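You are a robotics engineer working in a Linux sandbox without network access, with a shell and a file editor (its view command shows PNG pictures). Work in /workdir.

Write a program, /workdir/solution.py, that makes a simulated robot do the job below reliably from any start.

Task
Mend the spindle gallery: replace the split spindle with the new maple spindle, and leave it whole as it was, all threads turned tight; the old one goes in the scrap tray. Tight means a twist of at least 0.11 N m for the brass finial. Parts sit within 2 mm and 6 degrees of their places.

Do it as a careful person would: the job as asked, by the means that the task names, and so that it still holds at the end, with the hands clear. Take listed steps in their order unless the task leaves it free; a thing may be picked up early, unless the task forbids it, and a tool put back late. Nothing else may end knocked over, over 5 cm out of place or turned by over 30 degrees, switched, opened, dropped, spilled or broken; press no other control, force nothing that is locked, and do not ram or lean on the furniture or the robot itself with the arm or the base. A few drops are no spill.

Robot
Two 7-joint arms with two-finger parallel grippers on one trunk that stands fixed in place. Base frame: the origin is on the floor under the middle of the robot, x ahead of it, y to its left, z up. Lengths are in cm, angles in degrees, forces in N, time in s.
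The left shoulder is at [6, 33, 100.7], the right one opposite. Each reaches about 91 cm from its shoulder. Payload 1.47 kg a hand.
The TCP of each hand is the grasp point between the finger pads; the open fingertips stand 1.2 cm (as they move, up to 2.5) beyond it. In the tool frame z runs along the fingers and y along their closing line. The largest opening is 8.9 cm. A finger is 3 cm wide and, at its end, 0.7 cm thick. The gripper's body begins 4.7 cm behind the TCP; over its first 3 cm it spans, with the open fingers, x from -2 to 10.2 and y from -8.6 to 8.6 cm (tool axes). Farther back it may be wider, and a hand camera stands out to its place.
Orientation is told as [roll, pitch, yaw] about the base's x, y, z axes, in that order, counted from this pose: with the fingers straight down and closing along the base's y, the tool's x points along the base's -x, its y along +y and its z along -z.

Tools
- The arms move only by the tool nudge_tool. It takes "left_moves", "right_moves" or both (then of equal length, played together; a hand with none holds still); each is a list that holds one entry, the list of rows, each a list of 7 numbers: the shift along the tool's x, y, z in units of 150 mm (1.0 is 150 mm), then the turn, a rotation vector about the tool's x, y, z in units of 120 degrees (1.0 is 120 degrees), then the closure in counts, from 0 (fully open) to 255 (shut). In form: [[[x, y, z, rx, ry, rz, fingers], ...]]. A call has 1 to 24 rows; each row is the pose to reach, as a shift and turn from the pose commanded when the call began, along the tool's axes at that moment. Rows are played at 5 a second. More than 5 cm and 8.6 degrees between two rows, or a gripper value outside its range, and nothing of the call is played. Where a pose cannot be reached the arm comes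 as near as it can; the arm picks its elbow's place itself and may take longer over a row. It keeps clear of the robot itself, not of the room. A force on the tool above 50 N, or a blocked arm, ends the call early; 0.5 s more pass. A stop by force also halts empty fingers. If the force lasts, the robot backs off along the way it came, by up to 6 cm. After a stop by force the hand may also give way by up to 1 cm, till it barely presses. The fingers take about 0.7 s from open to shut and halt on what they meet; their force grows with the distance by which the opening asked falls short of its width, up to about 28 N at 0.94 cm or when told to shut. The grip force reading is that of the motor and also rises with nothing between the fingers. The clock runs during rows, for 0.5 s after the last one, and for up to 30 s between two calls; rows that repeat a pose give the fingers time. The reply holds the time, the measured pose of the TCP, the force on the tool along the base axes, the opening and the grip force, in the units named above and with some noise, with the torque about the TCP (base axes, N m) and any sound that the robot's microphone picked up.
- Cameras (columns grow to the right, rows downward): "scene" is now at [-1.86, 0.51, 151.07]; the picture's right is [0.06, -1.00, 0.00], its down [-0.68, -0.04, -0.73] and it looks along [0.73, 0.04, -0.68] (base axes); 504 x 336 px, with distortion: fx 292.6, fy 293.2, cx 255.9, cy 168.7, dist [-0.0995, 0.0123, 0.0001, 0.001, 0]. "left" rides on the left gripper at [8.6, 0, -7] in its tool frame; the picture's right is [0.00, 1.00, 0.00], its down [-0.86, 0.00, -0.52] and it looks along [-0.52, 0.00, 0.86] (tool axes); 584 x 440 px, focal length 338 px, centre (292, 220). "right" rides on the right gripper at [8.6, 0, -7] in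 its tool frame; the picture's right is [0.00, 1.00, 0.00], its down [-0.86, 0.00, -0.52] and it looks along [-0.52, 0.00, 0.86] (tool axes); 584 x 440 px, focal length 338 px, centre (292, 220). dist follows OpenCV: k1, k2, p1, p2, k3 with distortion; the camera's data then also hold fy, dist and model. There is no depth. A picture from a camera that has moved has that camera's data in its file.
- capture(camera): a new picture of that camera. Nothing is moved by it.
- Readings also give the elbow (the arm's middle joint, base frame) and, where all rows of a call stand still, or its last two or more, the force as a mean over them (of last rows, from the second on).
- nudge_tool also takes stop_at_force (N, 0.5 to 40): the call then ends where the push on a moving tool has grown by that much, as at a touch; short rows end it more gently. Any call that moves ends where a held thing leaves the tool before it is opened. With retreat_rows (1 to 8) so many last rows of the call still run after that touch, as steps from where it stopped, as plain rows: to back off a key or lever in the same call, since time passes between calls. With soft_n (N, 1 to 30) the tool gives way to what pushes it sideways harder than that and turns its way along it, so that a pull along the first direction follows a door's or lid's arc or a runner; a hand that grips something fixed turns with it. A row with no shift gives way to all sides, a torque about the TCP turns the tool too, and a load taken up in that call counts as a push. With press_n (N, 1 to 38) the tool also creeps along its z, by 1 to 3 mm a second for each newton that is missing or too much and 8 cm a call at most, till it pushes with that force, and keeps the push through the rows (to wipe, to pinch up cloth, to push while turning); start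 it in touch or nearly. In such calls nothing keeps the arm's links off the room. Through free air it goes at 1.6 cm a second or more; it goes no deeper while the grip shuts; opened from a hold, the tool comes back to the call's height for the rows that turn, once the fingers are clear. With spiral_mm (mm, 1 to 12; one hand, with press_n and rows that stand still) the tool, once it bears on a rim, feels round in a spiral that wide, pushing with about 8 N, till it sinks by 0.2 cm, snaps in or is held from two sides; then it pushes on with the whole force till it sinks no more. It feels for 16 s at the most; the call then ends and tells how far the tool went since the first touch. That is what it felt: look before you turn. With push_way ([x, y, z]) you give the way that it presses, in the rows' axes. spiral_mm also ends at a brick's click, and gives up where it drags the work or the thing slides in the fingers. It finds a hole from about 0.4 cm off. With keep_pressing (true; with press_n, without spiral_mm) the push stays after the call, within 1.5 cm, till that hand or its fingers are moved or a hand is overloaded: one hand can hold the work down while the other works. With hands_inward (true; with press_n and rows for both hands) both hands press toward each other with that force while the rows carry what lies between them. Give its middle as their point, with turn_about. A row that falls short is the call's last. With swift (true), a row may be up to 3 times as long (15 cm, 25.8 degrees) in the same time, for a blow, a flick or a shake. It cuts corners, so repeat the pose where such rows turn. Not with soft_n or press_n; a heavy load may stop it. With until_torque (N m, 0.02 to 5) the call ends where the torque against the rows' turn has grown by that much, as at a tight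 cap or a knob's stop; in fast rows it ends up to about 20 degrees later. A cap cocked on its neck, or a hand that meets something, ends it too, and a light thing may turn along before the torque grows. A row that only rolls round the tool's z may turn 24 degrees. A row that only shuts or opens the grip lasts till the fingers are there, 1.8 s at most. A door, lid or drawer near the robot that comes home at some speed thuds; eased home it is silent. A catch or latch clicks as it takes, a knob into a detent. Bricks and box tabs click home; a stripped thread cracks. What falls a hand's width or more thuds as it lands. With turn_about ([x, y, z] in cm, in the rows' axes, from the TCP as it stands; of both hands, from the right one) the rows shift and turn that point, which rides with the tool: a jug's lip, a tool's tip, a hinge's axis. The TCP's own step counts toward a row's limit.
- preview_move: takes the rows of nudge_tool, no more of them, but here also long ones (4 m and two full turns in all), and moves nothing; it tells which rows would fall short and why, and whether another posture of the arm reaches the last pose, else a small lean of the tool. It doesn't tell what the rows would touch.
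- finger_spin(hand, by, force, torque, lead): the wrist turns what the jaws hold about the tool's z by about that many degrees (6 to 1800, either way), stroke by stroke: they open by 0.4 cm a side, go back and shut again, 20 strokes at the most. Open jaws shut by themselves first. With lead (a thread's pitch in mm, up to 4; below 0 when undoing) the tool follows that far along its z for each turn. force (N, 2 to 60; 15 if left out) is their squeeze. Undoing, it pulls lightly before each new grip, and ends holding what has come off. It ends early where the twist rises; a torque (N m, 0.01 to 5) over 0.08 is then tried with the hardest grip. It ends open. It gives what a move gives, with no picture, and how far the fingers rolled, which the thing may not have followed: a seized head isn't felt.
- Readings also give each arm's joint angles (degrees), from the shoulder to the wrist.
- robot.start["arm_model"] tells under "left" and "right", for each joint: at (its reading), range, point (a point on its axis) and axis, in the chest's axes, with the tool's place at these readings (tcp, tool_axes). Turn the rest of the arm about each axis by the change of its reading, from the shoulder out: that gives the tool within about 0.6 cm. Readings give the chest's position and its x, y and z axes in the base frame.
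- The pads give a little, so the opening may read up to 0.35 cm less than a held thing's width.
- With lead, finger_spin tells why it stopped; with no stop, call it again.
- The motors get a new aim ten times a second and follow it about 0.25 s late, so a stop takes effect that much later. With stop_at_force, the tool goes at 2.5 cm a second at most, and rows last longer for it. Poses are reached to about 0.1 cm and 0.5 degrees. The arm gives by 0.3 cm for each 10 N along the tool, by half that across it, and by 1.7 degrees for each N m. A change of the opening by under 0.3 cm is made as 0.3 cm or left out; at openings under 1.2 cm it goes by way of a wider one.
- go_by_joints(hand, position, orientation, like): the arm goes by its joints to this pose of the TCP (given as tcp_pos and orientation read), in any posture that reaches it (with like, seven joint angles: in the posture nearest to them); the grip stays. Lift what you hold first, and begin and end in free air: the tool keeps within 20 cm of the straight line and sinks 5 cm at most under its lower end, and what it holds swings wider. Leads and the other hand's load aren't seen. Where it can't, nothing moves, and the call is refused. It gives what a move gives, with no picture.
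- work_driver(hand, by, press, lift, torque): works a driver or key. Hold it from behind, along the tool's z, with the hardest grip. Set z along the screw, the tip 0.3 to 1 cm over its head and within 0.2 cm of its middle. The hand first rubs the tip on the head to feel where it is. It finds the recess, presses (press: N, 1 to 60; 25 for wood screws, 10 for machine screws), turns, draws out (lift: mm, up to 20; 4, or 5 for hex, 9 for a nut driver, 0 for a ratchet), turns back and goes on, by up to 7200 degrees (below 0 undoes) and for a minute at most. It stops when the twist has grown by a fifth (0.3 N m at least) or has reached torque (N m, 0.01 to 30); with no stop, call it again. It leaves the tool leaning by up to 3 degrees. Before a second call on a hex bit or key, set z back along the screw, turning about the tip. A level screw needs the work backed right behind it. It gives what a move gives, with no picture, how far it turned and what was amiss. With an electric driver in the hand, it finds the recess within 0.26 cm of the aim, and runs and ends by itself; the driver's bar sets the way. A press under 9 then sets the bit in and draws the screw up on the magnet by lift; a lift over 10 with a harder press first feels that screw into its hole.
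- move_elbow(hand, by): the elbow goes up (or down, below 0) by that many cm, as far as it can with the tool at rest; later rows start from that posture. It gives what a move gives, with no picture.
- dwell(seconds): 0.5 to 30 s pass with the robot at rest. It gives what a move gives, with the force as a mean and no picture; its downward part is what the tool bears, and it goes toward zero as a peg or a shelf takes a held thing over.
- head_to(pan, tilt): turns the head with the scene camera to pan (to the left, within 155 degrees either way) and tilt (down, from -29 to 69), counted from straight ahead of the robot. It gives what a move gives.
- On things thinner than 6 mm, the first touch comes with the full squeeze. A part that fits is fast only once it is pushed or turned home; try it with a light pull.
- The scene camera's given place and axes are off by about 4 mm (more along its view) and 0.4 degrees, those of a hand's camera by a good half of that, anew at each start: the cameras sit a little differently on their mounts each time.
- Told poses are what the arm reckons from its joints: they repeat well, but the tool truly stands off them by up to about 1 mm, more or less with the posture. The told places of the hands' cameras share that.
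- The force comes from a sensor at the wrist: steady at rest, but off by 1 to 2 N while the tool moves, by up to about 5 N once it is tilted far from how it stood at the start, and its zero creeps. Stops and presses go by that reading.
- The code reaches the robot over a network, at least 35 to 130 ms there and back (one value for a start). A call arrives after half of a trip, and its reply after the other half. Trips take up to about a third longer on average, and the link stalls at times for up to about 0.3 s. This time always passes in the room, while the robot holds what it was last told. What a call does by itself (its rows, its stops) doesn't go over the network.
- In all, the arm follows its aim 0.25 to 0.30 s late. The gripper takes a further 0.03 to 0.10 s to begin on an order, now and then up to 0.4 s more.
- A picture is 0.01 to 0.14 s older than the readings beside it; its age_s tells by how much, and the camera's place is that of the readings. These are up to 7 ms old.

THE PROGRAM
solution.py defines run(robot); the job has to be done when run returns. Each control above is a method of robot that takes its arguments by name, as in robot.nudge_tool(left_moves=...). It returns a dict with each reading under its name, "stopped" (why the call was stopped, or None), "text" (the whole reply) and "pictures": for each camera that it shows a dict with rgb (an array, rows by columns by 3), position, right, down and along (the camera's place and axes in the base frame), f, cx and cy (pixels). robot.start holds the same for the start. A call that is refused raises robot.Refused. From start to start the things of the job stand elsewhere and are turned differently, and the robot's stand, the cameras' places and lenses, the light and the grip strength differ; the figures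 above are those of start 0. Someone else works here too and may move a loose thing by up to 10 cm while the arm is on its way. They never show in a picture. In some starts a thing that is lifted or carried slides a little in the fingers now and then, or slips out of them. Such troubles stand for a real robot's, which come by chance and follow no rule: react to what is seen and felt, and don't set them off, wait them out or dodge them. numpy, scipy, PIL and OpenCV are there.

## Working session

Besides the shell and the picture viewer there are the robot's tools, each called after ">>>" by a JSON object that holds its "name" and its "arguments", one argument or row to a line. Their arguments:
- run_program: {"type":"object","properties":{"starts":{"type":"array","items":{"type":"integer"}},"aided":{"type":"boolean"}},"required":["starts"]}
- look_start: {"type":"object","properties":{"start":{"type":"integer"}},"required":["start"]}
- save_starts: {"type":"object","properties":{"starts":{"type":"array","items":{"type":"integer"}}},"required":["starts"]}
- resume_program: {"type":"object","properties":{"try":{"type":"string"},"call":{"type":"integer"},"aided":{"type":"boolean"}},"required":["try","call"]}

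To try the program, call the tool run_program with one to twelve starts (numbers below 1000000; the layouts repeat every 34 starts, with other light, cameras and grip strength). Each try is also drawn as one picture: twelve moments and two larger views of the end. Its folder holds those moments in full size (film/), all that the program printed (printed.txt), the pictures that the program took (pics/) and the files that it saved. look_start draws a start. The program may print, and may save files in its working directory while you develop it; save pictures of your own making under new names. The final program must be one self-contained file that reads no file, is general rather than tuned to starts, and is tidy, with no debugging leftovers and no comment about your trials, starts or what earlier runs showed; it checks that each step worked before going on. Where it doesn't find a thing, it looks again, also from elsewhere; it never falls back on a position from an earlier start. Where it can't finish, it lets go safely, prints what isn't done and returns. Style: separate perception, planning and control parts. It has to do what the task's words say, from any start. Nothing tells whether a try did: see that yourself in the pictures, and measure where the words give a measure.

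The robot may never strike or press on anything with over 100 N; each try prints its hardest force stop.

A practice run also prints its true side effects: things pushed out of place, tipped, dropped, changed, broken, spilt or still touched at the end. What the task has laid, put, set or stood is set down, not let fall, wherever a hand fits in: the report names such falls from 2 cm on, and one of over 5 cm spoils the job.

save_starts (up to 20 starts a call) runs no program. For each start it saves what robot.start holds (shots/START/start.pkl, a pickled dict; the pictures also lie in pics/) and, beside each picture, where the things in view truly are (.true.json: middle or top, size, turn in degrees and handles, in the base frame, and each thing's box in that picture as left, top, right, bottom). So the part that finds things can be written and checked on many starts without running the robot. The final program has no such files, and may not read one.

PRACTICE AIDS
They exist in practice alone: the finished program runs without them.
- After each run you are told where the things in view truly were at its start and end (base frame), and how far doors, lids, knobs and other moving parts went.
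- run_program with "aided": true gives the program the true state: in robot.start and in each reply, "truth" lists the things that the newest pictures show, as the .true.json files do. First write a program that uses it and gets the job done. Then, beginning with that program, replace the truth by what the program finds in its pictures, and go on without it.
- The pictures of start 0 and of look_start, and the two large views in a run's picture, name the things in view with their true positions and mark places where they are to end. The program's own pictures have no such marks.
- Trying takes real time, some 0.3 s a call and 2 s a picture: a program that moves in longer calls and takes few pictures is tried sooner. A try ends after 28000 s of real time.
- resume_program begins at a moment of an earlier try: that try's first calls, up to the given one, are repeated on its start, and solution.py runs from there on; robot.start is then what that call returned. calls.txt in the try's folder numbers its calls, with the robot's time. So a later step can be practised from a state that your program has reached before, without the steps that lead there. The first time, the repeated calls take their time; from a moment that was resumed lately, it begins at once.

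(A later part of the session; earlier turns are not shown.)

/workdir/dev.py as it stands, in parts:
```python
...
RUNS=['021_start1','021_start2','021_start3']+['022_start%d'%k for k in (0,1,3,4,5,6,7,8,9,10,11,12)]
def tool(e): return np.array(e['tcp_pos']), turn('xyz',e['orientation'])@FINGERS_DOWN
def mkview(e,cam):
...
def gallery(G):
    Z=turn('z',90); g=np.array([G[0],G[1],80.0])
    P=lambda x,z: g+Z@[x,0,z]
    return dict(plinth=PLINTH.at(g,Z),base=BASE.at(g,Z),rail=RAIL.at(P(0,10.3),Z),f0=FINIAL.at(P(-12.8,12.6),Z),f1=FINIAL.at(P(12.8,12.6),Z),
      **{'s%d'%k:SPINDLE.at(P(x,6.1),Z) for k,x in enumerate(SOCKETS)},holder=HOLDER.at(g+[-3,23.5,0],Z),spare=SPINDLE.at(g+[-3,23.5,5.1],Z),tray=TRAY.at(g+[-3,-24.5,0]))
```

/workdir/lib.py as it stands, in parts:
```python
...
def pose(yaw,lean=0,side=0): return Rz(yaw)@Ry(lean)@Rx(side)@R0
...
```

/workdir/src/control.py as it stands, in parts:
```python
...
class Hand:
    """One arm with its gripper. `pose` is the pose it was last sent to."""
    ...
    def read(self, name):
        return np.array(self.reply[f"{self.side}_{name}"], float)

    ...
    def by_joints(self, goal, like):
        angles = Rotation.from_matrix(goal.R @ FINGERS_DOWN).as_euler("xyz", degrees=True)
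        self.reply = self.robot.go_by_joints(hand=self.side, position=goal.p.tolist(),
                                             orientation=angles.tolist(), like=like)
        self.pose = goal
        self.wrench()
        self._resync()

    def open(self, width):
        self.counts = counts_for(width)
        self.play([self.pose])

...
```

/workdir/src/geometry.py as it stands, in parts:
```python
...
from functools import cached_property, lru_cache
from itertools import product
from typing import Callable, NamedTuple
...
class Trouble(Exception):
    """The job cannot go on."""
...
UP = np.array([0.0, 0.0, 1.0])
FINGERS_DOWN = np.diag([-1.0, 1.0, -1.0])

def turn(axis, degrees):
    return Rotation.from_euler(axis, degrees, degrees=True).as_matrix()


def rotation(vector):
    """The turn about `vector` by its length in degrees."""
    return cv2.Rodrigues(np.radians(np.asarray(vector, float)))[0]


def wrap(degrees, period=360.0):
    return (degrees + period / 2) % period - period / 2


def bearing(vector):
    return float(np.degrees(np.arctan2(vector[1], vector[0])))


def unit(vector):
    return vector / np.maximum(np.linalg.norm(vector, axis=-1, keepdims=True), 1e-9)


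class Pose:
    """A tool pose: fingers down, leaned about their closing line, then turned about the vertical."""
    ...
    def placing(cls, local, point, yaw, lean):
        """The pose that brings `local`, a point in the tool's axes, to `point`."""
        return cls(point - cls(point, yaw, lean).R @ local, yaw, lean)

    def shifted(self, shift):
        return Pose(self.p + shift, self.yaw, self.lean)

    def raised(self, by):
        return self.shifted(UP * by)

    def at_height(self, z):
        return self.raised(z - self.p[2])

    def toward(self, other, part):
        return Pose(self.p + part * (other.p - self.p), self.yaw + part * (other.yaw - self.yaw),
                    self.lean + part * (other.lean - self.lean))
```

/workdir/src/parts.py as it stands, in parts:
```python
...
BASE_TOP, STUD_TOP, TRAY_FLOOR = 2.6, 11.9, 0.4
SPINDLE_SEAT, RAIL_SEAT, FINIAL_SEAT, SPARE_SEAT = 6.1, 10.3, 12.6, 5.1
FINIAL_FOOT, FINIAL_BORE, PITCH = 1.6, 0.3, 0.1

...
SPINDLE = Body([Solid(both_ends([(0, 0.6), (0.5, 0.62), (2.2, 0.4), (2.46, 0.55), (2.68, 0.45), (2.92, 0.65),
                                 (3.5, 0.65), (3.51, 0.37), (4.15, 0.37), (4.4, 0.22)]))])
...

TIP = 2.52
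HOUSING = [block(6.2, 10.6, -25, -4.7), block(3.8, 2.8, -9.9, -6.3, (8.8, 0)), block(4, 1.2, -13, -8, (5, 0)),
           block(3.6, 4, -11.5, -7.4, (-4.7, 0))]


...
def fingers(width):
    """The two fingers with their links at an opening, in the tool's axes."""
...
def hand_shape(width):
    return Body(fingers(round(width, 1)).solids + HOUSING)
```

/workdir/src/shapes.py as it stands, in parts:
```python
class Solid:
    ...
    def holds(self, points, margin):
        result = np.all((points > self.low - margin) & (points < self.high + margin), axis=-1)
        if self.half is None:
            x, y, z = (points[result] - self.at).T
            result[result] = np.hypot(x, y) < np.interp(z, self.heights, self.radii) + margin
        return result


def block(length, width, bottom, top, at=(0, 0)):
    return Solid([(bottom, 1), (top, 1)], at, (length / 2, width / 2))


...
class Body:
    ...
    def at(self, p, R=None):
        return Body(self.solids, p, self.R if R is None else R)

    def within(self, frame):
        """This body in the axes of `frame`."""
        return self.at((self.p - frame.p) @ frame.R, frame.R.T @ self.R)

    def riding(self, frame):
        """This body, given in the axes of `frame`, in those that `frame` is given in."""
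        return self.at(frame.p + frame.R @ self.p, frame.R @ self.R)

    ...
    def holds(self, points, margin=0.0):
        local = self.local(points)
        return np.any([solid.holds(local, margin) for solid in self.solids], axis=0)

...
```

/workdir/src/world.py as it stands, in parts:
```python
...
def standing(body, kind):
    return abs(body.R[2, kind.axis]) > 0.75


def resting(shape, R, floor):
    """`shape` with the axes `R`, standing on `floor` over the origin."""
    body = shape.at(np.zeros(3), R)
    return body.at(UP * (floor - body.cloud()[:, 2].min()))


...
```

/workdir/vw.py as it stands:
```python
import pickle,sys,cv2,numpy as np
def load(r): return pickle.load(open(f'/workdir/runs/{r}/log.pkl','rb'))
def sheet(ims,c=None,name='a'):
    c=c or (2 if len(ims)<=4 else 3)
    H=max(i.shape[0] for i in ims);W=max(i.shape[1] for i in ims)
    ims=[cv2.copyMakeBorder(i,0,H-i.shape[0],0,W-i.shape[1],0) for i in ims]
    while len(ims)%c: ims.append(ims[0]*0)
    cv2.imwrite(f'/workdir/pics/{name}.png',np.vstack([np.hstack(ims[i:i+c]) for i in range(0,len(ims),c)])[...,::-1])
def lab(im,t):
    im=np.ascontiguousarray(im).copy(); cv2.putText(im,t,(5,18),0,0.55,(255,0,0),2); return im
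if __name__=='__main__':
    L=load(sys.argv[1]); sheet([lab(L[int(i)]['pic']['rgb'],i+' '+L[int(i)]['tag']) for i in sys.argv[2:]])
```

```bash
cd /workdir && for r in 023_start11 024_start2 025_start2 016_start2; do echo == $r; ls runs/$r; cat runs/$r/out.txt 2>/dev/null | cut -c1-160 | head -50; done; sed -n '/^def run/,$p' runs/023_start11/solution.py
```

```text
== 023_start11
calls.txt
film
film.png
out.txt
pics
printed.txt
solution.py
zero 0.002 0.004 [-93.0]
279 T 0.030 sd 0.008 [-96.0] 2.2 28.3 [-0.05 -0.38 -0.01]
276 T 0.029 sd 0.020 [-99.0] 2.2 27.8 [-0.13 -0.6   0.12]
273 T 0.034 sd 0.034 [-102.0] 2.2 27.7 [-0.17 -0.61  0.13]
270 T 0.051 sd 0.045 [-104.0] 2.2 27.6 [-0.12 -0.45 -0.07]
267 T 0.069 sd 0.062 [-107.0] 2.2 28.0 [-0.13 -0.08  0.21]
264 T 0.083 sd 0.049 [-109.0] 2.2 27.5 [0.15 0.01 0.26]
261 T 0.083 sd 0.061 [-110.0] 2.24 28.2 [0.03 0.06 0.25]
258 T 0.131 sd 0.048 [-112.0] 2.24 27.6 [0.1  0.19 0.22]
255 T 0.099 sd 0.040 [-113.0] 2.24 27.7 [ 0.04 -0.66  0.29]
252 T 0.083 sd 0.046 [-113.0] 2.28 27.9 [0.59 0.79 0.55]
249 T 0.073 sd 0.059 [-114.0] 2.28 27.9 [ 0.44 -0.59  0.28]
246 T 0.079 sd 0.073 [-114.0] 2.28 28.5 [0.52 0.33 0.42]
243 T 0.042 sd 0.031 [-114.0] 2.28 27.8 [-0.21 -0.41  0.56]
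240 T 0.043 sd 0.061 [-114.0] 2.28 28.1 [ 0.33 -0.43  0.54]
237 T 0.020 sd 0.041 [-114.0] 2.24 28.1 [0.46 0.   0.65]
234 T 0.011 sd 0.035 [-114.0] 2.24 28.1 [-0.04 -0.34  0.72]
231 T 0.050 sd 0.044 [-114.0] 2.2 27.9 [ 0.25 -0.37  0.53]
228 T 0.093 sd 0.031 [-115.0] 2.2 28.0 [0.22 0.19 0.64]
225 T 0.119 sd 0.068 [-115.0] 2.24 28.2 [-0.23 -0.25  0.53]
222 T 0.120 sd 0.040 [-116.0] 2.24 28.0 [-0.06 -0.56  0.56]
219 T 0.107 sd 0.047 [-116.0] 2.28 28.2 [ 0.26 -0.04  0.63]
216 T 0.094 sd 0.037 [-116.0] 2.28 27.8 [ 0.37 -0.49  0.71]
213 T 0.018 sd 0.028 [-116.0] 2.28 27.8 [ 0.08 -0.25  0.58]
210 T 0.042 sd 0.034 [-116.0] 2.28 27.8 [0.78 0.1  0.51]
open (np.float64(0.0), np.float64(0.0)) [-116.0]
['time_s: 923.1', 'fingers rolled: 1.0', 'strokes: 2', 'stopped: the twist at the wrist rose to the torque asked for'] [-117.0] [  0.   -0.1 -79.5]
193 T 0.031 sd 0.063 [-116.0] 2.24 27.9
196 T 0.027 sd 0.022 [-116.0] 2.2 27.8
199 T -0.018 sd 0.045 [-116.0] 2.2 28.0
202 T -0.062 sd 0.047 [-115.0] 2.24 28.0
205 T -0.099 sd 0.063 [-114.0] 2.24 27.5
208 T -0.059 sd 0.039 [-113.0] 2.24 28.5
211 T -0.054 sd 0.044 [-113.0] 2.28 27.3
214 T -0.057 sd 0.054 [-112.0] 2.28 28.0
217 T -0.034 sd 0.057 [-112.0] 2.28 27.8
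220 T -0.024 sd 0.027 [-112.0] 2.28 28.0
223 T 0.006 sd 0.035 [-111.0] 2.28 28.5
226 T 0.057 sd 0.064 [-111.0] 2.24 28.1
229 T 0.076 sd 0.035 [-111.0] 2.24 28.5
232 T -0.009 sd 0.057 [-111.0] 2.2 28.2
== 024_start2
calls.txt
film
film.png
out.txt
pics
printed.txt
solution.py
-87:8/4 -84:-13/5 -81:-12/7 -78:-15/5 -75:-8/4 -72:-5/5 -69:-12/4 -66:-8/4 -63:-10/6 -60:-3/5 -57:-10/0 -54:0/0
-57:8/4 -60:12/4 -63:15/5 -66:10/6 -69:15/5 -72:13/5 -75:18/4 -78:15/5 -81:23/5 -84:17/7 -87:22/4 -90:15/5 -93:25/10 -96:28/7 -99:30/8 -102:30/10 -105:32/16 -10
stroke -4 24 -116.0 None
stroke -4 24 -117.0 None
stroke -1.5 48 -118.0 None
stroke -10 12 -119.0 None
stroke -10 12 -119.0 None
stroke -20 6 -120.0 None
stroke -20 6 -120.0 None
stroke -4 24 -121.0 None
['time_s: 371.5', 'fingers rolled: 200.0', 'strokes: 3'] -122.0
-121:-42/33 -121:-18/5 -121:-35/36 -121:-62/41 -120:-135/59 -119:-12/52 -119:5/36 -119:-25/62 -118:-15/22 -118:-28/66 -118:8/54 -118:-38/91 -117:-102/90 -114:-8
== 025_start2
calls.txt
film
film.png
log.pkl
pics
printed.txt
solution.py
== 016_start2
calls.txt
film
film.png
pics
printed.txt
solution.py
def run(robot):
    np.set_printoptions(precision=2,suppress=True)
    h=Hand(robot,'left'); h.counts=255; c=h.pose.p.copy()
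    robot.capture(camera='left')
    out=open('out.txt','w')
    def P(*a): print(*a,file=out); out.flush()
    def fy(): return [t['yaw'] for t in h.reply['truth'] if t['name']=='brass finial' and t['centre'][2]>90 and abs(t['centre'][1]-c[1])<3]
    def gy(): return [t['yaw'] for t in h.reply['truth'] if t['name']=='gallery base']
    def T(n):
        v=np.array([h.wrench()[1][2] for _ in range(n)]); return v.mean(),v.std()
    h.open(3.7); T0,sd=T(20); P('zero',T0,sd,fy())
    y=h.pose.yaw
    h.shut()
    for k in range(24):
        y-=3; h.play([Pose(c,y)]); t,sd=T(8); P(round(y),'T %.3f sd %.3f'%(t-T0,sd),fy(),h.width,h.read('gripper_force'),h.read('mean force'))
    h.open(3.7); P('open',T(10),fy())
    h.line(Pose(c,y+70)); y+=70
    r=robot.finger_spin(hand='left',by=60,force=28,torque=0.16,lead=1); h.reply=r; P([l for l in r['text'].split('\n') if not l.startswith(('left_','right_','chest','head'))],fy(),h.read('orientation'))
    h._resync(); h.counts=150; h.settle(Pose(c,y-90)); y-=90; T0,sd=T(10); h.shut()
    for k in range(14):
        y+=3; h.play([Pose(c,y)]); t,sd=T(8); P(round(y),'T %.3f sd %.3f'%(t-T0,sd),fy(),h.width,h.read('gripper_force'))
```

```bash
cd /workdir && for r in 012_start2 013_start2 014_start2; do echo == $r; ls runs/$r; cat runs/$r/out.txt runs/$r/printed.txt 2>/dev/null | cut -c1-160 | head -40; done; tail -3 runs/023_start11/calls.txt | cut -c1-600
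```

```text
== 012_start2
calls.txt
film
film.png
pics
printed.txt
solution.py
 t 586.6 [43.45, 11.02, 82.56] [-0.3, 0.0, -90.1] F [-0.5, 0.0, -0.1] T [0.15, -0.09, 0.0] w 2.6 26.0 q [25.3, 6.5, 5.1, 135.0, -0.6, 38.8, 120.7] stopped in ro
[-0.31  0.16  0.71]
[([43.4, 11.0, 80.7], -90.0, 0)]
[([43.4, 11.0, 80.7], -90.0, 0)]
    [('maple', [54.9, 19.5, 86.1], -90.0, 0), ('new m', [52.0, 34.5, 85.1], -90.0, 0), ('maple', [54.9, 11.0, 86.1], -90.0, 0), ('maple', [54.9, 6.8, 86.1], -90
    [('maple', [54.9, 19.5, 86.1], -90.0, 0), ('new m', [52.0, 34.5, 85.1], -90.0, 0), ('maple', [54.9, 11.0, 86.1], -90.0, 0), ('maple', [54.9, 6.8, 86.1], -90
[-0.09, -0.08, -0.69]
 t 599.5 [54.92, 15.36, 88.65] [-0.2, -0.1, -89.6] F [-0.3, -0.2, -0.5] T [0.03, -0.06, -0.02] w 1.32 26.2 q [19.2, 14.6, 0.7, 112.3, 0.0, 53.3, 110.2] None
[-0.29, -0.21, -0.59]
    [('maple', [54.9, 19.5, 86.1], -90.0, 0), ('new m', [52.0, 34.5, 85.1], -90.0, 0), ('maple', [54.9, 11.0, 86.1], -90.0, 0), ('maple', [54.9, 6.8, 86.1], -90
    [('maple', [54.9, 19.5, 86.1], -90.0, 0), ('new m', [52.0, 34.5, 85.1], -90.0, 0), ('maple', [54.9, 11.0, 86.1], -90.0, 0), ('maple', [54.9, 6.8, 86.1], -90
0.2 [-0.52, 0.71, -0.86] [0.07, -0.07, -0.02]
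0.5 [-0.3, 0.07, -0.7] [-0.04, -0.06, -0.02]
1 [-0.16, -0.05, -0.74] [-0.01, -0.04, -0.02]
1.5 [-0.13, -0.12, -0.79] [0.01, -0.04, -0.01]
    [('maple', [54.9, 19.5, 86.1], -90.0, 0), ('new m', [52.0, 34.5, 85.1], -90.0, 0), ('maple', [54.9, 11.0, 86.1], -90.0, 0), ('maple', [54.9, 6.7, 86.1], -90
    [('maple', [54.9, 19.5, 86.1], -90.0, 0), ('new m', [52.0, 34.5, 85.1], -90.0, 0), ('maple', [54.9, 11.0, 86.1], -90.0, 0), ('maple', [54.9, 6.7, 86.1], -90
(0, 0) z 87.36999999999999 F [-0.3  0.1  0.6] [0.0, -0.06, -0.01] [([54.9, 15.2, 86.1], -90.0, 0)]
(0.1, 0) z 87.39 F [0.1 0.  0.3] [0.01, -0.05, -0.01] [([54.9, 15.3, 86.1], -90.0, 0)]
(0, 0.1) z 87.41 F [-0.8 -2.3  2.4] [-0.13, 0.02, -0.02] [([54.9, 15.4, 86.1], -90.0, 0)]
(-0.2, 0) z 87.96 F [ 3.8 -0.  -0.8] [0.01, -0.24, -0.02] [([54.8, 15.3, 86.6], -90.0, 1)]
(0, -0.2) z 88.3 F [ 0.  -0.2  0.3] [0.03, -0.05, -0.02] [([54.9, 15.0, 87.0], -90.0, 0)]
(0.3, 0) z 88.28999999999999 F [0.  0.  0.4] [-0.02, -0.06, -0.01] [([55.3, 15.3, 87.0], -90.0, 0)]
(0, 0.3) z 87.88 F [ 1.9 -2.5 -1. ] [-0.16, -0.13, -0.01] [([54.8, 15.4, 86.5], -91.0, 1)]
(0, 0) z 88.03 F [-0.6  0.1  0.1] [0.0, -0.07, -0.01] [([54.9, 15.3, 86.7], -90.0, 1)]
    [('maple', [54.9, 19.5, 86.1], -90.0, 0), ('new m', [52.0, 34.5, 85.1], -90.0, 0), ('maple', [54.9, 11.0, 86.1], -90.0, 0), ('maple', [54.9, 6.8, 86.1], -90
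    [('maple', [54.9, 19.5, 86.1], -90.0, 0), ('new m', [52.0, 34.5, 85.1], -90.0, 0), ('maple', [54.9, 11.0, 86.1], -90.0, 0), ('maple', [54.9, 6.8, 86.1], -90
== 013_start2
calls.txt
film
film.png
pics
printed.txt
solution.py
 t 695.8 [48.08, 5.31, 128.36] [3.5, 8.9, -147.1] F [0.0, -0.2, -0.9] T [0.04, -0.04, 0.0] w 1.32 26.2 q [34.6, 27.5, 9.1, 23.8, -14.1, 122.4, 66.7] None
 t 697.4 [48.02, 5.19, 128.58] [3.7, 9.4, -147.6] F [-0.1, -0.4, -0.7] T [0.06, -0.05, -0.01] w 1.32 26.0 q [35.2, 27.8, 8.8, 22.8, -14.5, 122.6, 66.2] None
[([48.4, 5.2, 126.1], -148.0, 9)]
 t 734.7 [50.57, -12.49, 83.89] [0.0, 62.6, 170.1] F [0.7, -2.1, 2.0] T [0.14, 0.16, 0.17] w 1.32 25.6 q [45.3, 30.6, 10.8, 113.6, -112.2, 46.0, 139.1] stopped 
["left joints allow a turn about the tool's z of: [320.0, -40.0]", "stopped in row 18 (left hand): the force on the tool changed by as much as was asked; the co
[([52.6, -12.9, 81.1], 80.0, 90)]
[([52.6, -12.9, 81.1], 80.0, 90)]
 t 741.4 [51.37, -8.47, 103.02] [0.0, 30.0, 169.8] F [0.4, -1.0, -0.1] T [0.14, 0.02, 0.07] w 3.0 0.0 q [30.3, 10.2, 18.3, 103.7, -29.7, 45.8, 54.5] None
 t 744.6 [46.87, 21.12, 105.21] [-0.4, 0.0, -129.9] F [-0.1, 0.3, -0.7] T [-0.02, -0.05, -0.01] w 3.0 0.1 q [13.5, -10.2, 2.6, 113.8, 0.3, 76.7, 66.0] None
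    [('maple', [54.9, 19.5, 86.1], -90.0, 0), ('new m', [52.0, 34.5, 85.1], -90.0, 0), ('maple', [54.9, 11.0, 86.1], -90.0, 0), ('maple', [54.9, 6.8, 86.1], -90
    [('maple', [54.9, 19.5, 86.1], -90.0, 0), ('new m', [52.0, 34.5, 85.1], -90.0, 0), ('maple', [54.9, 11.0, 86.1], -90.0, 0), ('maple', [54.9, 6.8, 86.1], -90
 t 751.7 [52.08, 34.49, 87.7] [0.1, 0.3, -89.8] F [-0.5, 0.1, -0.7] T [-0.01, -0.08, -0.01] w 1.32 26.2 q [3.1, 5.0, -4.9, 126.8, 0.2, 48.1, 88.3] None
[([52.0, 34.5, 87.1], -90.0, 1)]
[([52.0, 34.5, 96.6], -90.0, 0)]
    [('maple', [54.9, 19.5, 86.1], -90.0, 0), ('new m', [54.9, 15.3, 96.6], -90.0, 0), ('maple', [54.9, 11.0, 86.1], -90.0, 0), ('maple', [54.9, 6.8, 86.1], -90
(0, 0) [55.21 15.32 87.5 ] F [-0.3, 0.4, -0.1] ["left joints allow a turn about the tool's z of: [320.0, -70.0]", 'the left tool went since the first touch: [0.
(0.2, 0) [54.73 15.43 87.5 ] F [0.6, 0.8, 0.1] ["left joints allow a turn about the tool's z of: [320.0, -70.0]", 'the left tool went since the first touch: [-0
(0, 0.25) [55.2  15.08 87.48] F [-1.9, 2.9, 1.2] ["left joints allow a turn about the tool's z of: [320.0, -70.0]", 'the left tool went since the first touch: [
(-0.2, -0.2) [55.02 15.24 87.44] F [-0.3, 0.1, -0.1] ["left joints allow a turn about the tool's z of: [320.0, -70.0]", 'the left tool went since the first touc
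["left joints allow a turn about the tool's z of: [320.0, -70.0]", 'the left tool went since the first touch: [-0.1, -0.24, -0.05]']
[([54.9, 15.2, 86.1], -76.0, 0)]
    [('maple', [54.9, 19.4, 86.1], -90.0, 0), ('new m', [54.9, 15.2, 86.1], -76.0, 0), ('maple', [54.9, 10.9, 86.1], -90.0, 0), ('maple', [54.9, 6.6, 86.1], -90
== 014_start2
calls.txt
film
film.png
pics
printed.txt
solution.py
 t 840.6 [43.37, 11.1, 82.53] [0.2, -0.1, -89.9] F [-0.8, 0.1, -0.6] T [-0.15, -0.06, -0.07] w 2.6 25.7 q [19.7, 6.2, 10.6, 135.7, -1.9, 38.0, 121.9] None
 t 849.3 [54.93, 10.86, 94.42] [0.2, -0.1, -89.8] F [-0.5, 0.2, -0.1] T [0.06, -0.06, 0.04] w 2.6 25.9 q [16.9, 13.8, 8.2, 103.7, -2.1, 62.4, 116.0] stopped in 
[([54.9, 10.8, 92.6], -90.0, 0)]
[([45.7, 11.1, 81.3], -90.0, 90)]
 t 862.5 [45.94, 30.02, 82.96] [0.0, 0.3, -89.9] F [-0.5, -0.2, -0.7] T [0.02, -0.07, -0.02] w 2.24 25.5 q [5.9, 0.2, -1.5, 142.0, -0.5, 37.7, 94.9] None
[([46.0, 30.2, 96.0], -142.0, 0), ([44.9, -6.0, 81.7], -76.0, 0)]
(0, 0) [54.94 23.72 93.63] F [-0.6, 0.1, -0.6] True [([54.9, 23.8, 93.6], -142.0, 0), ([44.9, -6.0, 81.7], -76.0, 0)]
[ 0.07  0.   -0.1 ]
(0.1, 0) [55.04 23.78 93.36] F [-0.1, 0.0, -1.0] True [([55.0, 23.9, 93.3], -142.0, 0), ([44.9, -6.0, 81.7], -76.0, 0)]
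[-0.12  0.94 -1.58]
(0, 0.1) [54.93 23.89 94.13] F [-0.6, 0.8, -0.9] True [([55.0, 24.0, 94.1], -140.0, 2), ([44.9, -6.0, 81.7], -76.0, 0)]
[-0.22 -0.17  0.09]
(-0.15, 0) [54.83 23.72 94.11] F [1.2, 0.5, -0.6] True [([54.9, 23.8, 94.1], -140.0, 2), ([44.9, -6.0, 81.7], -76.0, 0)]
[-0.19 -1.25  0.66]
(0, -0.15) [54.93 23.54 94.12] F [-0.2, 0.1, -0.7] True [([54.9, 23.6, 94.1], -140.0, 2), ([44.9, -6.0, 81.7], -76.0, 0)]
[-0.04 -0.12  0.01]
(0.2, 0) [55.12 23.68 94.1 ] F [-0.7, -0.3, -0.4] True [([55.1, 23.8, 94.1], -139.0, 2), ([44.9, -6.0, 81.7], -76.0, 0)]
[-0.1   0.1  -0.95]
(0, 0.2) [54.87 23.95 94.1 ] F [0.1, -0.6, 0.0] True [([54.9, 24.0, 94.1], -139.0, 2), ([44.9, -6.0, 81.7], -76.0, 0)]
[-1.05  1.61 -2.57]
(0, 0) [54.88 23.72 94.24] F [-0.4, 0.4, -1.6] True [([54.9, 23.8, 94.3], -138.0, 3), ([44.9, -6.0, 81.7], -76.0, 0)]
[ 0.7  -2.57 -3.3 ]
 t 924.0 [54.92, 23.72, 95.28] [0.1, -0.3, -90.1] F [-0.4, 0.0, -0.8] T [0.02, -0.05, -0.02] w 2.24 26.6 q [8.2, 6.0, 2.5, 112.2, 0.0, 61.7, 100.6] stopped in r
853 1075.7 s dwell
854 1076.8 s dwell
855 1077.9 s dwell
```

```bash
cd /workdir && cat runs/024_start2/out.txt | fold -w 200; echo; cat runs/024_start6/out.txt | fold -w 200;  sed -n '/^def run/,$p' runs/024_start2/solution.py
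```

```text
-87:8/4 -84:-13/5 -81:-12/7 -78:-15/5 -75:-8/4 -72:-5/5 -69:-12/4 -66:-8/4 -63:-10/6 -60:-3/5 -57:-10/0 -54:0/0
-57:8/4 -60:12/4 -63:15/5 -66:10/6 -69:15/5 -72:13/5 -75:18/4 -78:15/5 -81:23/5 -84:17/7 -87:22/4 -90:15/5 -93:25/10 -96:28/7 -99:30/8 -102:30/10 -105:32/16 -107:32/18 -107:43/21 -107:37/31 -107:27/16
 -107:7/31
stroke -4 24 -116.0 None
stroke -4 24 -117.0 None
stroke -1.5 48 -118.0 None
stroke -10 12 -119.0 None
stroke -10 12 -119.0 None
stroke -20 6 -120.0 None
stroke -20 6 -120.0 None
stroke -4 24 -121.0 None
['time_s: 371.5', 'fingers rolled: 200.0', 'strokes: 3'] -122.0
-121:-42/33 -121:-18/5 -121:-35/36 -121:-62/41 -120:-135/59 -119:-12/52 -119:5/36 -119:-25/62 -118:-15/22 -118:-28/66 -118:8/54 -118:-38/91 -117:-102/90 -114:-82/45 -110:-58/9 -106:-62/24 -102:-35/8 -
98:-35/8 -93:-32/5 -89:-28/9 -85:-25/8 -81:-28/5 -77:-22/5 -73:-12/5 -69:-22/5

-87:-13/7 -84:-10/6 -81:-10/0 -78:-12/4 -75:10/0 -72:-8/4 -69:0/6 -66:-2/4 -63:-8/4 -60:2/4 -57:0/0 -54:-8/4
-57:-3/5 -60:3/5 -63:-10/6 -66:7/5 -69:0/0 -72:2/7 -75:-2/7 -78:15/5 -81:7/5 -84:10/0 -87:20/8 -90:15/5 -93:23/9 -96:28/7 -99:25/8 -102:30/8 -105:32/22 -108:43/35 -110:37/23 -110:30/32 -110:78/51 -111
:17/44
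stroke -4 24 -119.0 None
stroke -4 24 -120.0 None
stroke -1.5 48 -122.0 None
stroke -10 12 -122.0 None
stroke -10 12 -123.0 None
stroke -20 6 -123.0 None
stroke -20 6 -123.0 None
stroke -4 24 -124.0 None
['time_s: 386.8', 'fingers rolled: 1.0', 'strokes: 2', 'stopped: the twist at the wrist rose to the torque asked for'] -124.0
-124:-27/34 -124:-20/29 -123:-67/66 -123:-90/102 -122:-93/33 -121:-87/90 -121:-20/33 -121:-57/90 -121:17/12 -120:40/79 -120:-80/78 -120:-163/31 -118:-43/33 -114:-97/69 -110:-70/22 -106:-43/49 -102:-13
/5 -97:-13/17 -93:-17/5 -90:-10/8 -85:-3/9 -81:7/9 -77:-10/8 -73:0/8 -69:-13/5
def run(robot):
    np.set_printoptions(precision=2,suppress=True)
    h=Hand(robot,'left')
    h.by_joints(Pose([42,45,110],198),[-18.0,15,0,100,0,65,0])
    G=[t['centre'] for t in robot.capture(camera='scene')['truth'] if t['name']=='gallery rail'][0]
    c=np.array([G[0],G[1]+12.8,93.9])
    h.line(Pose(c+[0,0,4],180)); robot.capture(camera='left'); h.open(3.7); h.settle(Pose(c,180))
    out=open('out.txt','w')
    def P(*a): print(*a,file=out); out.flush()
    def fy(): return [t['yaw'] for t in h.reply['truth'] if t['name']=='brass finial' and t['centre'][2]>90 and abs(t['centre'][1]-c[1])<3][0]
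    def T(n):
        v=np.array([h.wrench()[1][2] for _ in range(n)]); return v.mean(),v.std()
    y=180; T0,sd=T(4); h.shut()
    def step(d,n,m=6):
        nonlocal y
        s=[]
        for k in range(n):
            y+=d; h.play([Pose(c,y)]); t,sd=T(m); s.append('%d:%.0f/%.0f'%(fy(),(t-T0)*1000,sd*1000))
        P(' '.join(s))
    step(3,12); step(-3,22)
    def stroke(d,n):
        nonlocal y
        h.open(3.7); h.line(Pose(c,240)); y=240; h.shut(); h.play([Pose(c,y+d*k) for k in range(1,n+1)]); y+=d*n; P('stroke',d,n,fy(),h.reply['stopped'])
    for d,n in ((-4,24),(-4,24),(-1.5,48),(-10,12),(-10,12),(-20,6),(-20,6),(-4,24)): stroke(d,n)
    h.open(3.7); h.line(Pose(c,200))
    r=robot.finger_spin(hand='left',by=200,force=40,torque=0.3,lead=1); h.reply=r; P([l for l in r['text'].split('\n') if not l.startswith(('left_','right_','chest','head'))],fy())
    h._resync(); h.counts=150; h.settle(Pose(c,120)); y=120; T0,sd=T(4); h.shut(); step(4,25,3)
```

```bash
cd /workdir && cat > build.sh <<'EOF'
#!/bin/bash
# build.sh [extra ...]: the program, with development files appended
cd /workdir/src
cat geometry.py shapes.py parts.py view.py world.py plan.py control.py job.py > ../solution.py
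for f in "$@"; do cat $f.py >> ../solution.py; done
cd ..; python3 -m py_compile solution.py && wc -l solution.py
EOF
chmod +x build.sh
cat src/geometry.py src/control.py > solution.py
cat >> solution.py <<'EOF'
SHOULDER = {"left": np.array([6.0, 33.0, 100.7]), "right": np.array([6.0, -33.0, 100.7])}
def free_yaw(side,p): return 180+bearing(np.array(p) - SHOULDER[side])
def run(robot):
    h=Hand(robot,'left')
    h.by_joints(Pose([42,45,110],198),[-18.0,15,0,100,0,65,0])
    def prev(poses):
        p,R=h.origin
        rows=[[float(v) for v in (*(R.T @ (pose.p - p) / 15), *(Rotation.from_matrix(R.T @ pose.R).as_rotvec(degrees=True) / 120), 0)] for pose in poses]
        try:
            r=robot.preview_move(left_moves=[rows]); print({k:v for k,v in r.items() if k!='text'}); print(r['text'])
        except robot.Refused as e: print('REFUSED',e)
    prev([Pose([50,20,100],180),Pose([55,10,95],120,25)])
    prev([Pose([50,20,100],180),Pose([85,0,105],180),Pose([55,10,95],120,25)])
    prev([Pose([50,20,100],y) for y in (120,40,-40,-120)])
    prev([Pose([50,20,100],180,l) for l in (30,60,90)])
    print(robot.start['arm_model']['left']['range'])
    print(robot.dwell(seconds=0.5)['text'])
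EOF
```

```text
(no output)
```

>>> {"name": "run_program", "arguments": {
  "starts": [2]
}}

```text
start 2: the program ran to its end; ended at 6 s after 7 calls; force stops 0; side effects: none; picture: runs/026_start2/film.png
truly, at the start (base frame, cm): maple spindle middle [55.0, 19.5, 86.1], turned -90.0 degrees; new maple spindle middle [52.0, 34.5, 85.1], turned -90.0 degrees; maple spindle middle [55.0, 11.0, 86.1], turned -90.0 degrees; maple spindle middle [55.0, 6.7, 86.1], turned -90.0 degrees; maple spindle middle [55.0, 2.5, 86.1], turned -90.0 degrees; gallery rail middle [55.0, 11.0, 90.3], turned -90.0 degrees; brass finial middle [55.0, 23.8, 92.7], turned -90.0 degrees; brass finial middle [55.0, -1.8, 92.7], turned -90.0 degrees; split spindle middle [55.0, 15.2, 86.1], turned -90.0 degrees; scrap tray top [52.0, -13.5, 80.4], turned -90.0 degrees; gallery base middle [55.0, 11.0, 86.3], turned -90.0 degrees; lid middle [70.5, -15.5, 99.3], turned -110.0 degrees; scrap tray middle [52.0, -13.5, 81.2], turned -90.0 degrees
truly, at the end (base frame, cm): maple spindle middle [55.0, 19.5, 86.1], turned -90.0 degrees; new maple spindle middle [52.0, 34.5, 85.1], turned -90.0 degrees; maple spindle middle [55.0, 11.0, 86.1], turned -90.0 degrees; maple spindle middle [55.0, 6.7, 86.1], turned -90.0 degrees; maple spindle middle [55.0, 2.5, 86.1], turned -90.0 degrees; gallery rail middle [55.0, 11.0, 90.3], turned -90.0 degrees; brass finial middle [55.0, 23.8, 92.7], turned -90.0 degrees; brass finial middle [55.0, -1.8, 92.7], turned -90.0 degrees; split spindle middle [55.0, 15.2, 86.1], turned -90.0 degrees; scrap tray top [52.0, -13.5, 80.4], turned -90.0 degrees; lid middle [70.5, -15.5, 99.3], turned -110.0 degrees; scrap tray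 middle [52.0, -13.5, 81.2], turned -90.0 degrees; gallery base middle [55.0, 11.0, 86.3], turned -90.0 degrees; dyed maple slat middle [71.0, 65.5, 82.8], turned -90.0 degrees
{'stopped': None, 'every row is in reach': '', 'pictures': {}}
every row is in reach
{'stopped': None, 'left hand would fall short': 'row 2, 3 (row 2: the arm is stretched; short by 19.2 cm and 0.0 degrees; another posture of the arm reaches the last pose)', 'pictures': {}}
left hand would fall short: row 2, 3 (row 2: the arm is stretched; short by 19.2 cm and 0.0 degrees; another posture of the arm reaches the last pose)
{'stopped': None, 'every row is in reach': '', 'pictures': {}}
every row is in reach
{'stopped': None, 'every row is in reach': '', 'pictures': {}}
every row is in reach
[[-175.0, 175.0], [-116.0, 118.0], [-175.0, 175.0], [-3.0, 181.0], [-175.0, 175.0], [-95.0, 178.0], [-175.0, 175.0]]
time_s: 6.0
left_tcp_pos: [41.96, 45.02, 109.99]
left_orientation: [0.0, -0.1, -162.0]
left_ft_force: [-0.3, -0.2, -0.2]
left_mean force: [-0.24, -0.33, -0.17]
left_wrist_torque: [0.04, -0.05, -0.01]
left_width: 8.88
left_gripper_force: 0.0
left_joint angles: [-18.6, -18.8, 0.1, 114.1, 0.0, 84.8, -0.5]
left_elbow: [1.81, 31.6, 130.07]
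right_tcp_pos: [38.31, -8.07, 118.88]
right_orientation: [0.0, 0.0, 0.0]
right_ft_force: [0.1, 0.3, -0.1]
right_mean force: [0.09, 0.26, -0.17]
right_wrist_torque: [-0.05, 0.02, 0.0]
right_width: 8.88
right_gripper_force: 0.0
right_joint angles: [33.9, -9.0, 3.3, 89.8, 0.5, 99.1, -142.8]
right_elbow: [6.31, -32.4, 130.5]
chest position: [-0.01, -0.01, 100.7]
chest axes: [[1.0, 0.0, 0.0], [0.0, 1.0, 0.0], [0.0, 0.0, 1.0]]
head pan, tilt: [12.5, 51.0]
```

```bash
cd /workdir && python3 - <<'EOF'
import re
g=open('src/geometry.py').read()
g=g.replace('from itertools import product','from itertools import islice, product')
g=g.replace('''def turn(axis, degrees):
    return Rotation.from_euler(axis, degrees, degrees=True).as_matrix()


def rotation(vector):
    """The turn about `vector` by its length in degrees."""
    return cv2.Rodrigues(np.radians(np.asarray(vector, float)))[0]
''','''def rotation(vector):
    """The turn about `vector` by its length in degrees."""
    return cv2.Rodrigues(np.radians(np.asarray(vector, float)))[0]


def turn(axis, degrees):
    return rotation(np.eye(3)["xyz".index(axis)] * degrees)
''')
g=g.rstrip('\n')+'''

    def swung(self, centre, angle):
        """This pose turned about the vertical through `centre`."""
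        return Pose(centre + turn("z", angle) @ (self.p - centre), self.yaw + angle, self.lean)

    def steps(self, goal, length, angle):
        """Poses on the straight way to `goal`, at most `length` and `angle` apart."""
        count = max(np.linalg.norm(goal.p - self.p) / length,
                    np.hypot(goal.yaw - self.yaw, goal.lean - self.lean) / angle, 1)
        return [self.toward(goal, part) for part in np.linspace(0, 1, int(np.ceil(count)) + 1)[1:]]
'''
open('src/geometry.py','w').write(g)
s=open('src/shapes.py').read()
open('src/shapes.py','w').write('\n\n'+s.lstrip('\n'))
p=open('src/parts.py').read()
p=p.replace('''FINIAL_FOOT, FINIAL_BORE, PITCH = 1.6, 0.3, 0.1''','''FINIAL_FOOT, FINIAL_BORE, THREAD, PITCH = 1.6, 0.3, 0.6, 0.1''')
p=p.replace('''TIP = 2.52
HOUSING = [block(6.2, 10.6, -25, -4.7), block(3.8, 2.8, -9.9, -6.3, (8.8, 0)), block(4, 1.2, -13, -8, (5, 0)),
           block(3.6, 4, -11.5, -7.4, (-4.7, 0))]
''','''TIP, PAD_HALF = 2.52, 1.5
LENS, SIGHT = np.array([8.6, 0, -7]), np.array([-0.52, 0, 0.86])
HOUSING = [block(6.2, 10.6, -16, -4.7), block(11, 11, -30, -16), block(3.8, 2.8, -9.9, -6.3, (8.8, 0)),
           block(4, 1.2, -13, -8, (5, 0)), block(3.6, 4, -11.5, -7.4, (-4.7, 0))]
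''')
open('src/parts.py','w').write(p)
d=open('dev.py').read()
d=d.replace("turn('xyz',e['orientation'])@FINGERS_DOWN","Rotation.from_euler('xyz',e['orientation'],degrees=True).as_matrix()@FINGERS_DOWN")
open('dev.py','w').write(d)
EOF
cat > src/plan.py <<'EOF'


# --------------------------------------------------------------------------------------
# Planning
# --------------------------------------------------------------------------------------

SHOULDERS = {"left": np.array([6.0, 33.0, 100.7]), "right": np.array([6.0, -33.0, 100.7])}
WRIST_LENGTH, WRIST_OFFSET, ARM_REACH, WRIST_SWING = 24.68, 7.6, 63.3, 165
LEANS, LEAN_RANGE = (0, 10, 15, 20, 25, 40, 50, 62, -25, -40), (-46, 66)
HEADROOM = 1.5          # under a load that is carried
PORCH = 8.0             # how far in front of the gallery a load is brought round


def free_yaw(side, point):
    """The yaw at which the wrist is in the middle of its range."""
    return 180 + bearing(point - SHOULDERS[side])


def nearest_first(point):
    return sorted(SHOULDERS, key=lambda side: np.linalg.norm(point - SHOULDERS[side]))


def stretch(side, pose):
    wrist = pose.p - WRIST_LENGTH * pose.R[:, 2] - SHOULDERS[side]
    along = wrist @ pose.R[:, 2]
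    return np.hypot(along, np.linalg.norm(wrist - along * pose.R[:, 2]) - WRIST_OFFSET)


def reachable(side, *poses):
    return all(stretch(side, pose) <= ARM_REACH and abs(pose.yaw - free_yaw(side, pose.p)) < WRIST_SWING
               and LEAN_RANGE[0] <= pose.lean <= LEAN_RANGE[1] for pose in poses)


def within_reach(side, pose):
    """`pose`, drawn toward the shoulder as far as need be."""
    for _ in range(200):
        if stretch(side, pose) < ARM_REACH:
            break
        pose = pose.shifted(0.25 * unit((SHOULDERS[side] - pose.p) * [1, 1, 0]))
    return pose


def home(side):
    point = np.array([42, np.copysign(45, SHOULDERS[side][1]), 110])
    return Pose(point, free_yaw(side, point))


def lookout(side, spot, lean=31):
    """A pose from which the hand's camera has `spot` in the middle of its picture."""
    return within_reach(side, Pose.placing(LENS + 36 * SIGHT, spot, free_yaw(side, spot), lean))


def in_front(world, pose):
    return pose.shifted(world.base.R[:, 1] * max(0, PORCH - world.base.local(pose.p)[1]))


class Room:
    """What a hand and its load have to keep clear of."""

    def __init__(self, world):
        clouds = [(body, body.cloud()) for body in world.bodies()]
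        self.things = [(body, cloud, cloud.min(axis=0), cloud.max(axis=0)) for body, cloud in clouds]
        self.bench = world.bench

    def clears(self, body, margin, without=None):
        """Whether `body` stays `margin` away from all things."""
        points = body.cloud()
        for thing, cloud, low, high in self.things:
            if thing is not without and (points.min(axis=0) < high + margin).all() \
                    and (points.max(axis=0) > low - margin).all():
                if thing.holds(points[points[:, 2] < high[2] + margin], margin).any() \
                        or body.holds(cloud, margin).any():
                    return False
        return True

    def admits(self, bodies, poses, margin):
        """Whether `bodies`, which ride with the tool, stay clear of the bench and all things in `poses`."""
        moved = [body.riding(pose) for pose in poses for body in bodies]
        return all(body.cloud()[:, 2].min() > self.bench + margin and self.clears(body, margin) for body in moved)


def routes(world, side, start, goal, width, hold):
    """Free ways from `start` to `goal`, up, across and down again, the lowest first."""
    room, bodies = Room(world), [hand_shape(width), *([hold] if hold else [])]

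    def free(way, margin):
        poses = [pose for one, other in zip(way, way[1:]) for pose in one.steps(other, 1.5, 6)]
        return all(stretch(side, pose) < ARM_REACH + 0.3 for pose in poses) and room.admits(bodies, poses, margin)

    for z in np.arange(max(start.p[2], goal.p[2]), 125):
        first, last = (within_reach(side, pose.at_height(z)) for pose in (start, goal))
        if room.admits(bodies, [first, last], HEADROOM - 0.4):
            for across in ([first, last], [first, in_front(world, first), in_front(world, last), last]):
                if free(across, HEADROOM - 0.4) and free([start, first], 0) and free([last, goal], 0):
                    yield [*across, goal]


def pad_point(lean, depth):
    """The point of the pads that lies `depth` above their lowest corner, and well inside them."""
    sin, cos = abs(np.sin(np.radians(lean))), np.cos(np.radians(lean))
    inset = min(PAD_HALF, depth * (1 - 0.55 * cos) / max(sin, 1e-6))
    return np.array([np.sign(lean) * (inset - PAD_HALF), 0, TIP - (depth - inset * sin) / cos])


def pinched(body, kind, tool):
    """How `body` lies in the tool's axes once the fingers have shut on it."""
    hold = body.within(tool)
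    across = max((k for k in range(3) if k != kind.axis), key=lambda k: abs(hold.R[1, k]))
    R = np.zeros((3, 3))
    R[:, kind.axis], R[1, across] = unit(hold.R[:, kind.axis] * [1, 0, 1]), np.copysign(1, hold.R[1, across])
    third = 3 - kind.axis - across
    R[:, third] = np.cross(R[:, third - 2], R[:, third - 1])
    return hold.at(hold.p * [1, 0, 1], R)


def thickness(hold):
    return float(np.ptp(hold.cloud()[:, 1]))


def pose_for(hold, kind, target, yaw):
    """The pose near `yaw` in which a part that is held as `hold` comes nearest to `target`."""
    if kind is RAILS:
        yaw += wrap(bearing(target.R @ hold.R[1]) - 90 - yaw)
    elif not standing(target, kind):
        yaw += wrap(bearing(target.R[:, 2]) - yaw, 180)
    wanted, held = target.R[:, kind.axis] @ Pose(target.p, yaw).R, hold.R[:, kind.axis]
    return Pose.placing(hold.p, target.p, yaw, wrap(bearing(wanted[::-2]) - bearing(held[::-2])))


def rise_over(body, pose):
    """How far the tool has to rise from `pose` for its open fingers to be well above `body`."""
    cloud = body.cloud()
    top = cloud[np.linalg.norm((cloud - pose.p)[:, :2], axis=1) < 6, 2].max(initial=0)
    return max(3.0, top + 1.2 - fingers(3.0).riding(pose).cloud()[:, 2].min())


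def yaws_for(world, side, kind, body):
    """The yaws that are worth a try at `body`, each with its cost."""
    along, middle = bearing(world.base.R[:, 0]), free_yaw(side, body.p)
    liked = along + 180 * ((side == "left") != (kind is RAILS))
    if not standing(body, kind):
        yaws = bearing(body.R[:, kind.axis]) + np.array([0, 180])
    elif kind is RAILS:
        yaws = bearing(body.R[:, 1]) + np.arange(0, 360, 90)
    else:
        yaws = along + np.arange(0, 360, 15)
    return [(abs(yaw - liked) / 90, yaw) for yaw in middle + wrap(yaws - middle)]


class Grasp(NamedTuple):
    """A pose of a hand about a part, and how far its fingers may open there."""
    side: str
    pose: Pose
    opening: float


def with_room(room, side, pose, hold):
    """The grasp at `pose`, if the open fingers can come there from above and leave again."""
    rise = rise_over(hold.riding(pose), pose)
    if reachable(side, pose, pose.raised(rise)):
        for opening in thickness(hold) + np.array([2.0, 1.0]):
            if room.admits([hand_shape(opening)], [pose, *pose.steps(pose.raised(rise), 1.5, 6)], 0.1):
                return Grasp(side, pose, opening)
    return None


class Turning(NamedTuple):
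    """How a finial is turned on its stud: about `centre`, by `span` a stroke, to both sides of `pose`."""
    side: str
    centre: np.ndarray
    pose: Pose
    span: float


def plan_turning(world, finial):
    centre, along = finial.seat.riding(world.base).p, bearing(world.base.R[:, 0])
    for (lean, span), side in product(((0, 240), (10, 120), (15, 120), (15, 90), (20, 90), (25, 90)),
                                      nearest_first(centre)):
        yaw = free_yaw(side, centre) + wrap(along - free_yaw(side, centre), 15)
        pose = Pose.placing(pad_point(lean, FINIALS.depth), centre, yaw, lean)
        if reachable(side, pose.raised(5), *(pose.swung(centre, k * span / 2).raised(2.5) for k in (-1, 1))):
            return Turning(side, centre, pose, span)
    raise Trouble(f"the {finial.name} is out of reach")


class Goal:
    """Where a part is to be set down: as any of `targets`, the best first."""
    sink = 0.0

    def __init__(self, world, part):
        self.world, self.part = world, part

    def suits(self, side, pose, hold):
        return True

    def placement(self, room, side, hold):
        """The best target for the part as it is held, with the grasp that it is let go in, or None."""
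        kind, options = self.part.kind, []
        for rank, target in enumerate(self.targets()):
            for cost, yaw in yaws_for(self.world, side, kind, target):
                pose = pose_for(hold, kind, target, yaw)
                if abs(wrap(pose.yaw - yaw)) < 20 and reachable(side, pose) and self.suits(side, pose, hold) \
                        and (kind is not RAILS or abs((target.R @ hold.R[1])[2]) < 0.1):
                    options.append((cost + rank, target, pose))
        for _, target, pose in sorted(options, key=lambda option: option[0]):
            grasp = with_room(room, side, pose, hold)
            if grasp and reachable(side, pose.raised(self.sink + HEADROOM)):
                return target, grasp
        return None


class Bench(Goal):
    """A free place on the bench in front of the gallery, for a part with any of the `axes` (the gallery's)."""

    def __init__(self, world, part, axes):
        super().__init__(world, part)
        self.axes, self.found = axes, None

    def targets(self):
        if self.found is None:
            world, room, options = self.world, Room(self.world), []
            for x, y, R in product(range(-16, 29, 2), (11.5, 9.5), self.axes):
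                body = resting(self.part.kind.shape, world.base.R @ R, 0)
                body = body.at(body.p + world.base.point((x, y, 0)))
                if room.clears(body, 2.5, self.part.body):
                    options.append((abs(x - self.part.parking) - y + 30 * world.clutter(body), body))
            self.found = [body for _, body in sorted(options, key=lambda option: option[0])[:16]]
        return self.found

    def reached(self):
        body, local = self.part.body, self.part.body.within(self.world.base)
        return 7.5 < local.p[1] < 16 and body.cloud()[:, 2].min() < self.world.bench + 0.4 \
            and any(local.R[2] @ R[2] > 0.99 for R in self.axes)


class Tray(Goal):
    """The scrap tray, in which a spindle is laid as flat as the hand can."""

    def targets(self):
        tray, found = self.world.tray, []
        for slope, aside, way, end in product((90, 75, 62), (0, 10, -10, 25, -25), (0, 180), (0, 180)):
            R = tray.R @ turn("z", aside + way)
            body = resting(SPINDLE, R @ turn("y", slope) @ turn("x", end), tray.p[2] + TRAY_FLOOR)
            found.append(body.at(body.p + tray.p * [1, 1, 0] - R[:, 0] * 4.4 * (1 - np.sin(np.radians(slope)))))
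        return found

    def reached(self):
        return bool((np.abs(self.world.tray.local(self.part.body.cloud())) < [7.5, 4.5, 3]).all())


class Seat(Goal):
    """The part's own place in the gallery."""

    def __init__(self, world, part):
        super().__init__(world, part)
        self.sink = part.kind.sink
        self.turning = plan_turning(world, part) if part.kind is FINIALS else None

    def targets(self):
        seat = self.part.seat.riding(self.world.base)
        if self.turning:
            return [seat.at(seat.p + UP * THREAD)]
        return [seat, seat.at(seat.p, seat.R @ turn("z" if self.part.kind is RAILS else "x", 180))]

    def suits(self, side, pose, hold):
        if self.turning:
            start = self.turning.pose.yaw + self.turning.span / 2
            return side == self.turning.side and abs(pose.yaw - start) < 7 \
                and abs(pose.lean - self.turning.pose.lean) < 12
        return self.part.kind is not RAILS or np.linalg.norm(hold.p) < 8

    def reached(self):
        body, axis = self.part.body, self.part.kind.axis
        return any(np.linalg.norm(body.p - seat.p) < 0.4 and body.R[:, axis] @ seat.R[:, axis] > 0.995
                   and body.R[2] @ seat.R[2] > 0.995 for seat in self.targets())


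def parking(world, part):
    """On the bench, the way up that the part has in the gallery."""
    return Bench(world, part, [np.eye(3), turn("z", 180)] if part.kind is RAILS else [np.eye(3)])


def stopovers(world, part):
    """Places to set a part down and take it anew, where no single grasp brings it to its goal."""
    if part.kind is RAILS:
        on_end = [turn("z", yaw) @ turn("y", way) for yaw in (0, 180, 90, 270) for way in (90, -90)]
        as_it_lies = [turn("z", yaw) @ turn("x", roll) for yaw in (0, 180) for roll in (90, 180, 270)]
        return [parking(world, part), Bench(world, part, on_end), Bench(world, part, as_it_lies)]
    handy = Bench(world, part, [turn("z", yaw) @ LYING for yaw in (0, 180)])
    return [parking(world, part), handy] if part.kind is FINIALS else [handy]


def plan_grasp(world, goal, at_work, failed):
    """The best grasp of the goal's part that can also bring it there, or None."""
    part, room = goal.part, Room(world)
    body, kind, targets = part.body, part.kind, goal.targets()
    axis, cloud, options = body.R[:, kind.axis], body.cloud(), []
    for side in SHOULDERS if targets else ():
        far = sum(np.linalg.norm(point - SHOULDERS[side]) for point in (body.p, targets[0].p)) / 30
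        for (cost, yaw), lean in product(yaws_for(world, side, kind, body), LEANS):
            ahead = np.copysign(1, axis @ Pose(body.p, yaw).R[:, 0])
            for rank, along in enumerate([kind.neck] if standing(body, kind) else kind.spots):
                if standing(body, kind):
                    point, depth = body.p + axis * np.sign(axis[2]) * along, kind.depth
                else:
                    point = body.p + axis * ahead * along
                    depth = point[2] - cloud[np.abs((cloud - point) @ axis) < 1, 2].min() - 0.18
                options.append((far + cost + rank / 3 + abs(lean - kind.lean) / 20 + 0.5 * (side != at_work),
                                side, Pose.placing(pad_point(lean, depth), point, yaw, lean)))
    placeable = {}
    for _, side, pose in sorted(options, key=lambda option: option[0]):
        if reachable(side, pose) and not any(side == grasp.side and np.allclose(pose.R, grasp.pose.R, atol=0.3)
                                             for grasp in failed):
            hold = pinched(body, kind, pose)
            key = (side, *hold.p.round(1), *(hold.R if kind is RAILS else hold.R[:, 2]).round(1).flat)
            if key not in placeable:
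                placeable[key] = goal.placement(Room(world, body), side, hold)
            grasp = placeable[key] and with_room(room, side, pose, hold)
            if grasp:
                return grasp
    return None
EOF
python3 - <<'EOF'
p=open('/workdir/src/plan.py').read()
p=p.replace('''    def __init__(self, world):
        clouds = [(body, body.cloud()) for body in world.bodies()]''','''    def __init__(self, world, *without):
        clouds = [(body, body.cloud()) for body in world.bodies(*without)]''')
p=p.replace('''    def clears(self, body, margin, without=None):''','''    def clears(self, body, margin):''')
p=p.replace('''            if thing is not without and (points.min(axis=0) < high + margin).all() \\
                    and (points.max(axis=0) > low - margin).all():
''','''            if (points.min(axis=0) < high + margin).all() and (points.max(axis=0) > low - margin).all():
''')
p=p.replace("world, room, options = self.world, Room(self.world), []","world, room, options = self.world, Room(self.world, self.part.body), []")
p=p.replace("room.clears(body, 2.5, self.part.body)","room.clears(body, 2.5)")
open('/workdir/src/plan.py','w').write(p)
EOF
```

```text
(no output)
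```

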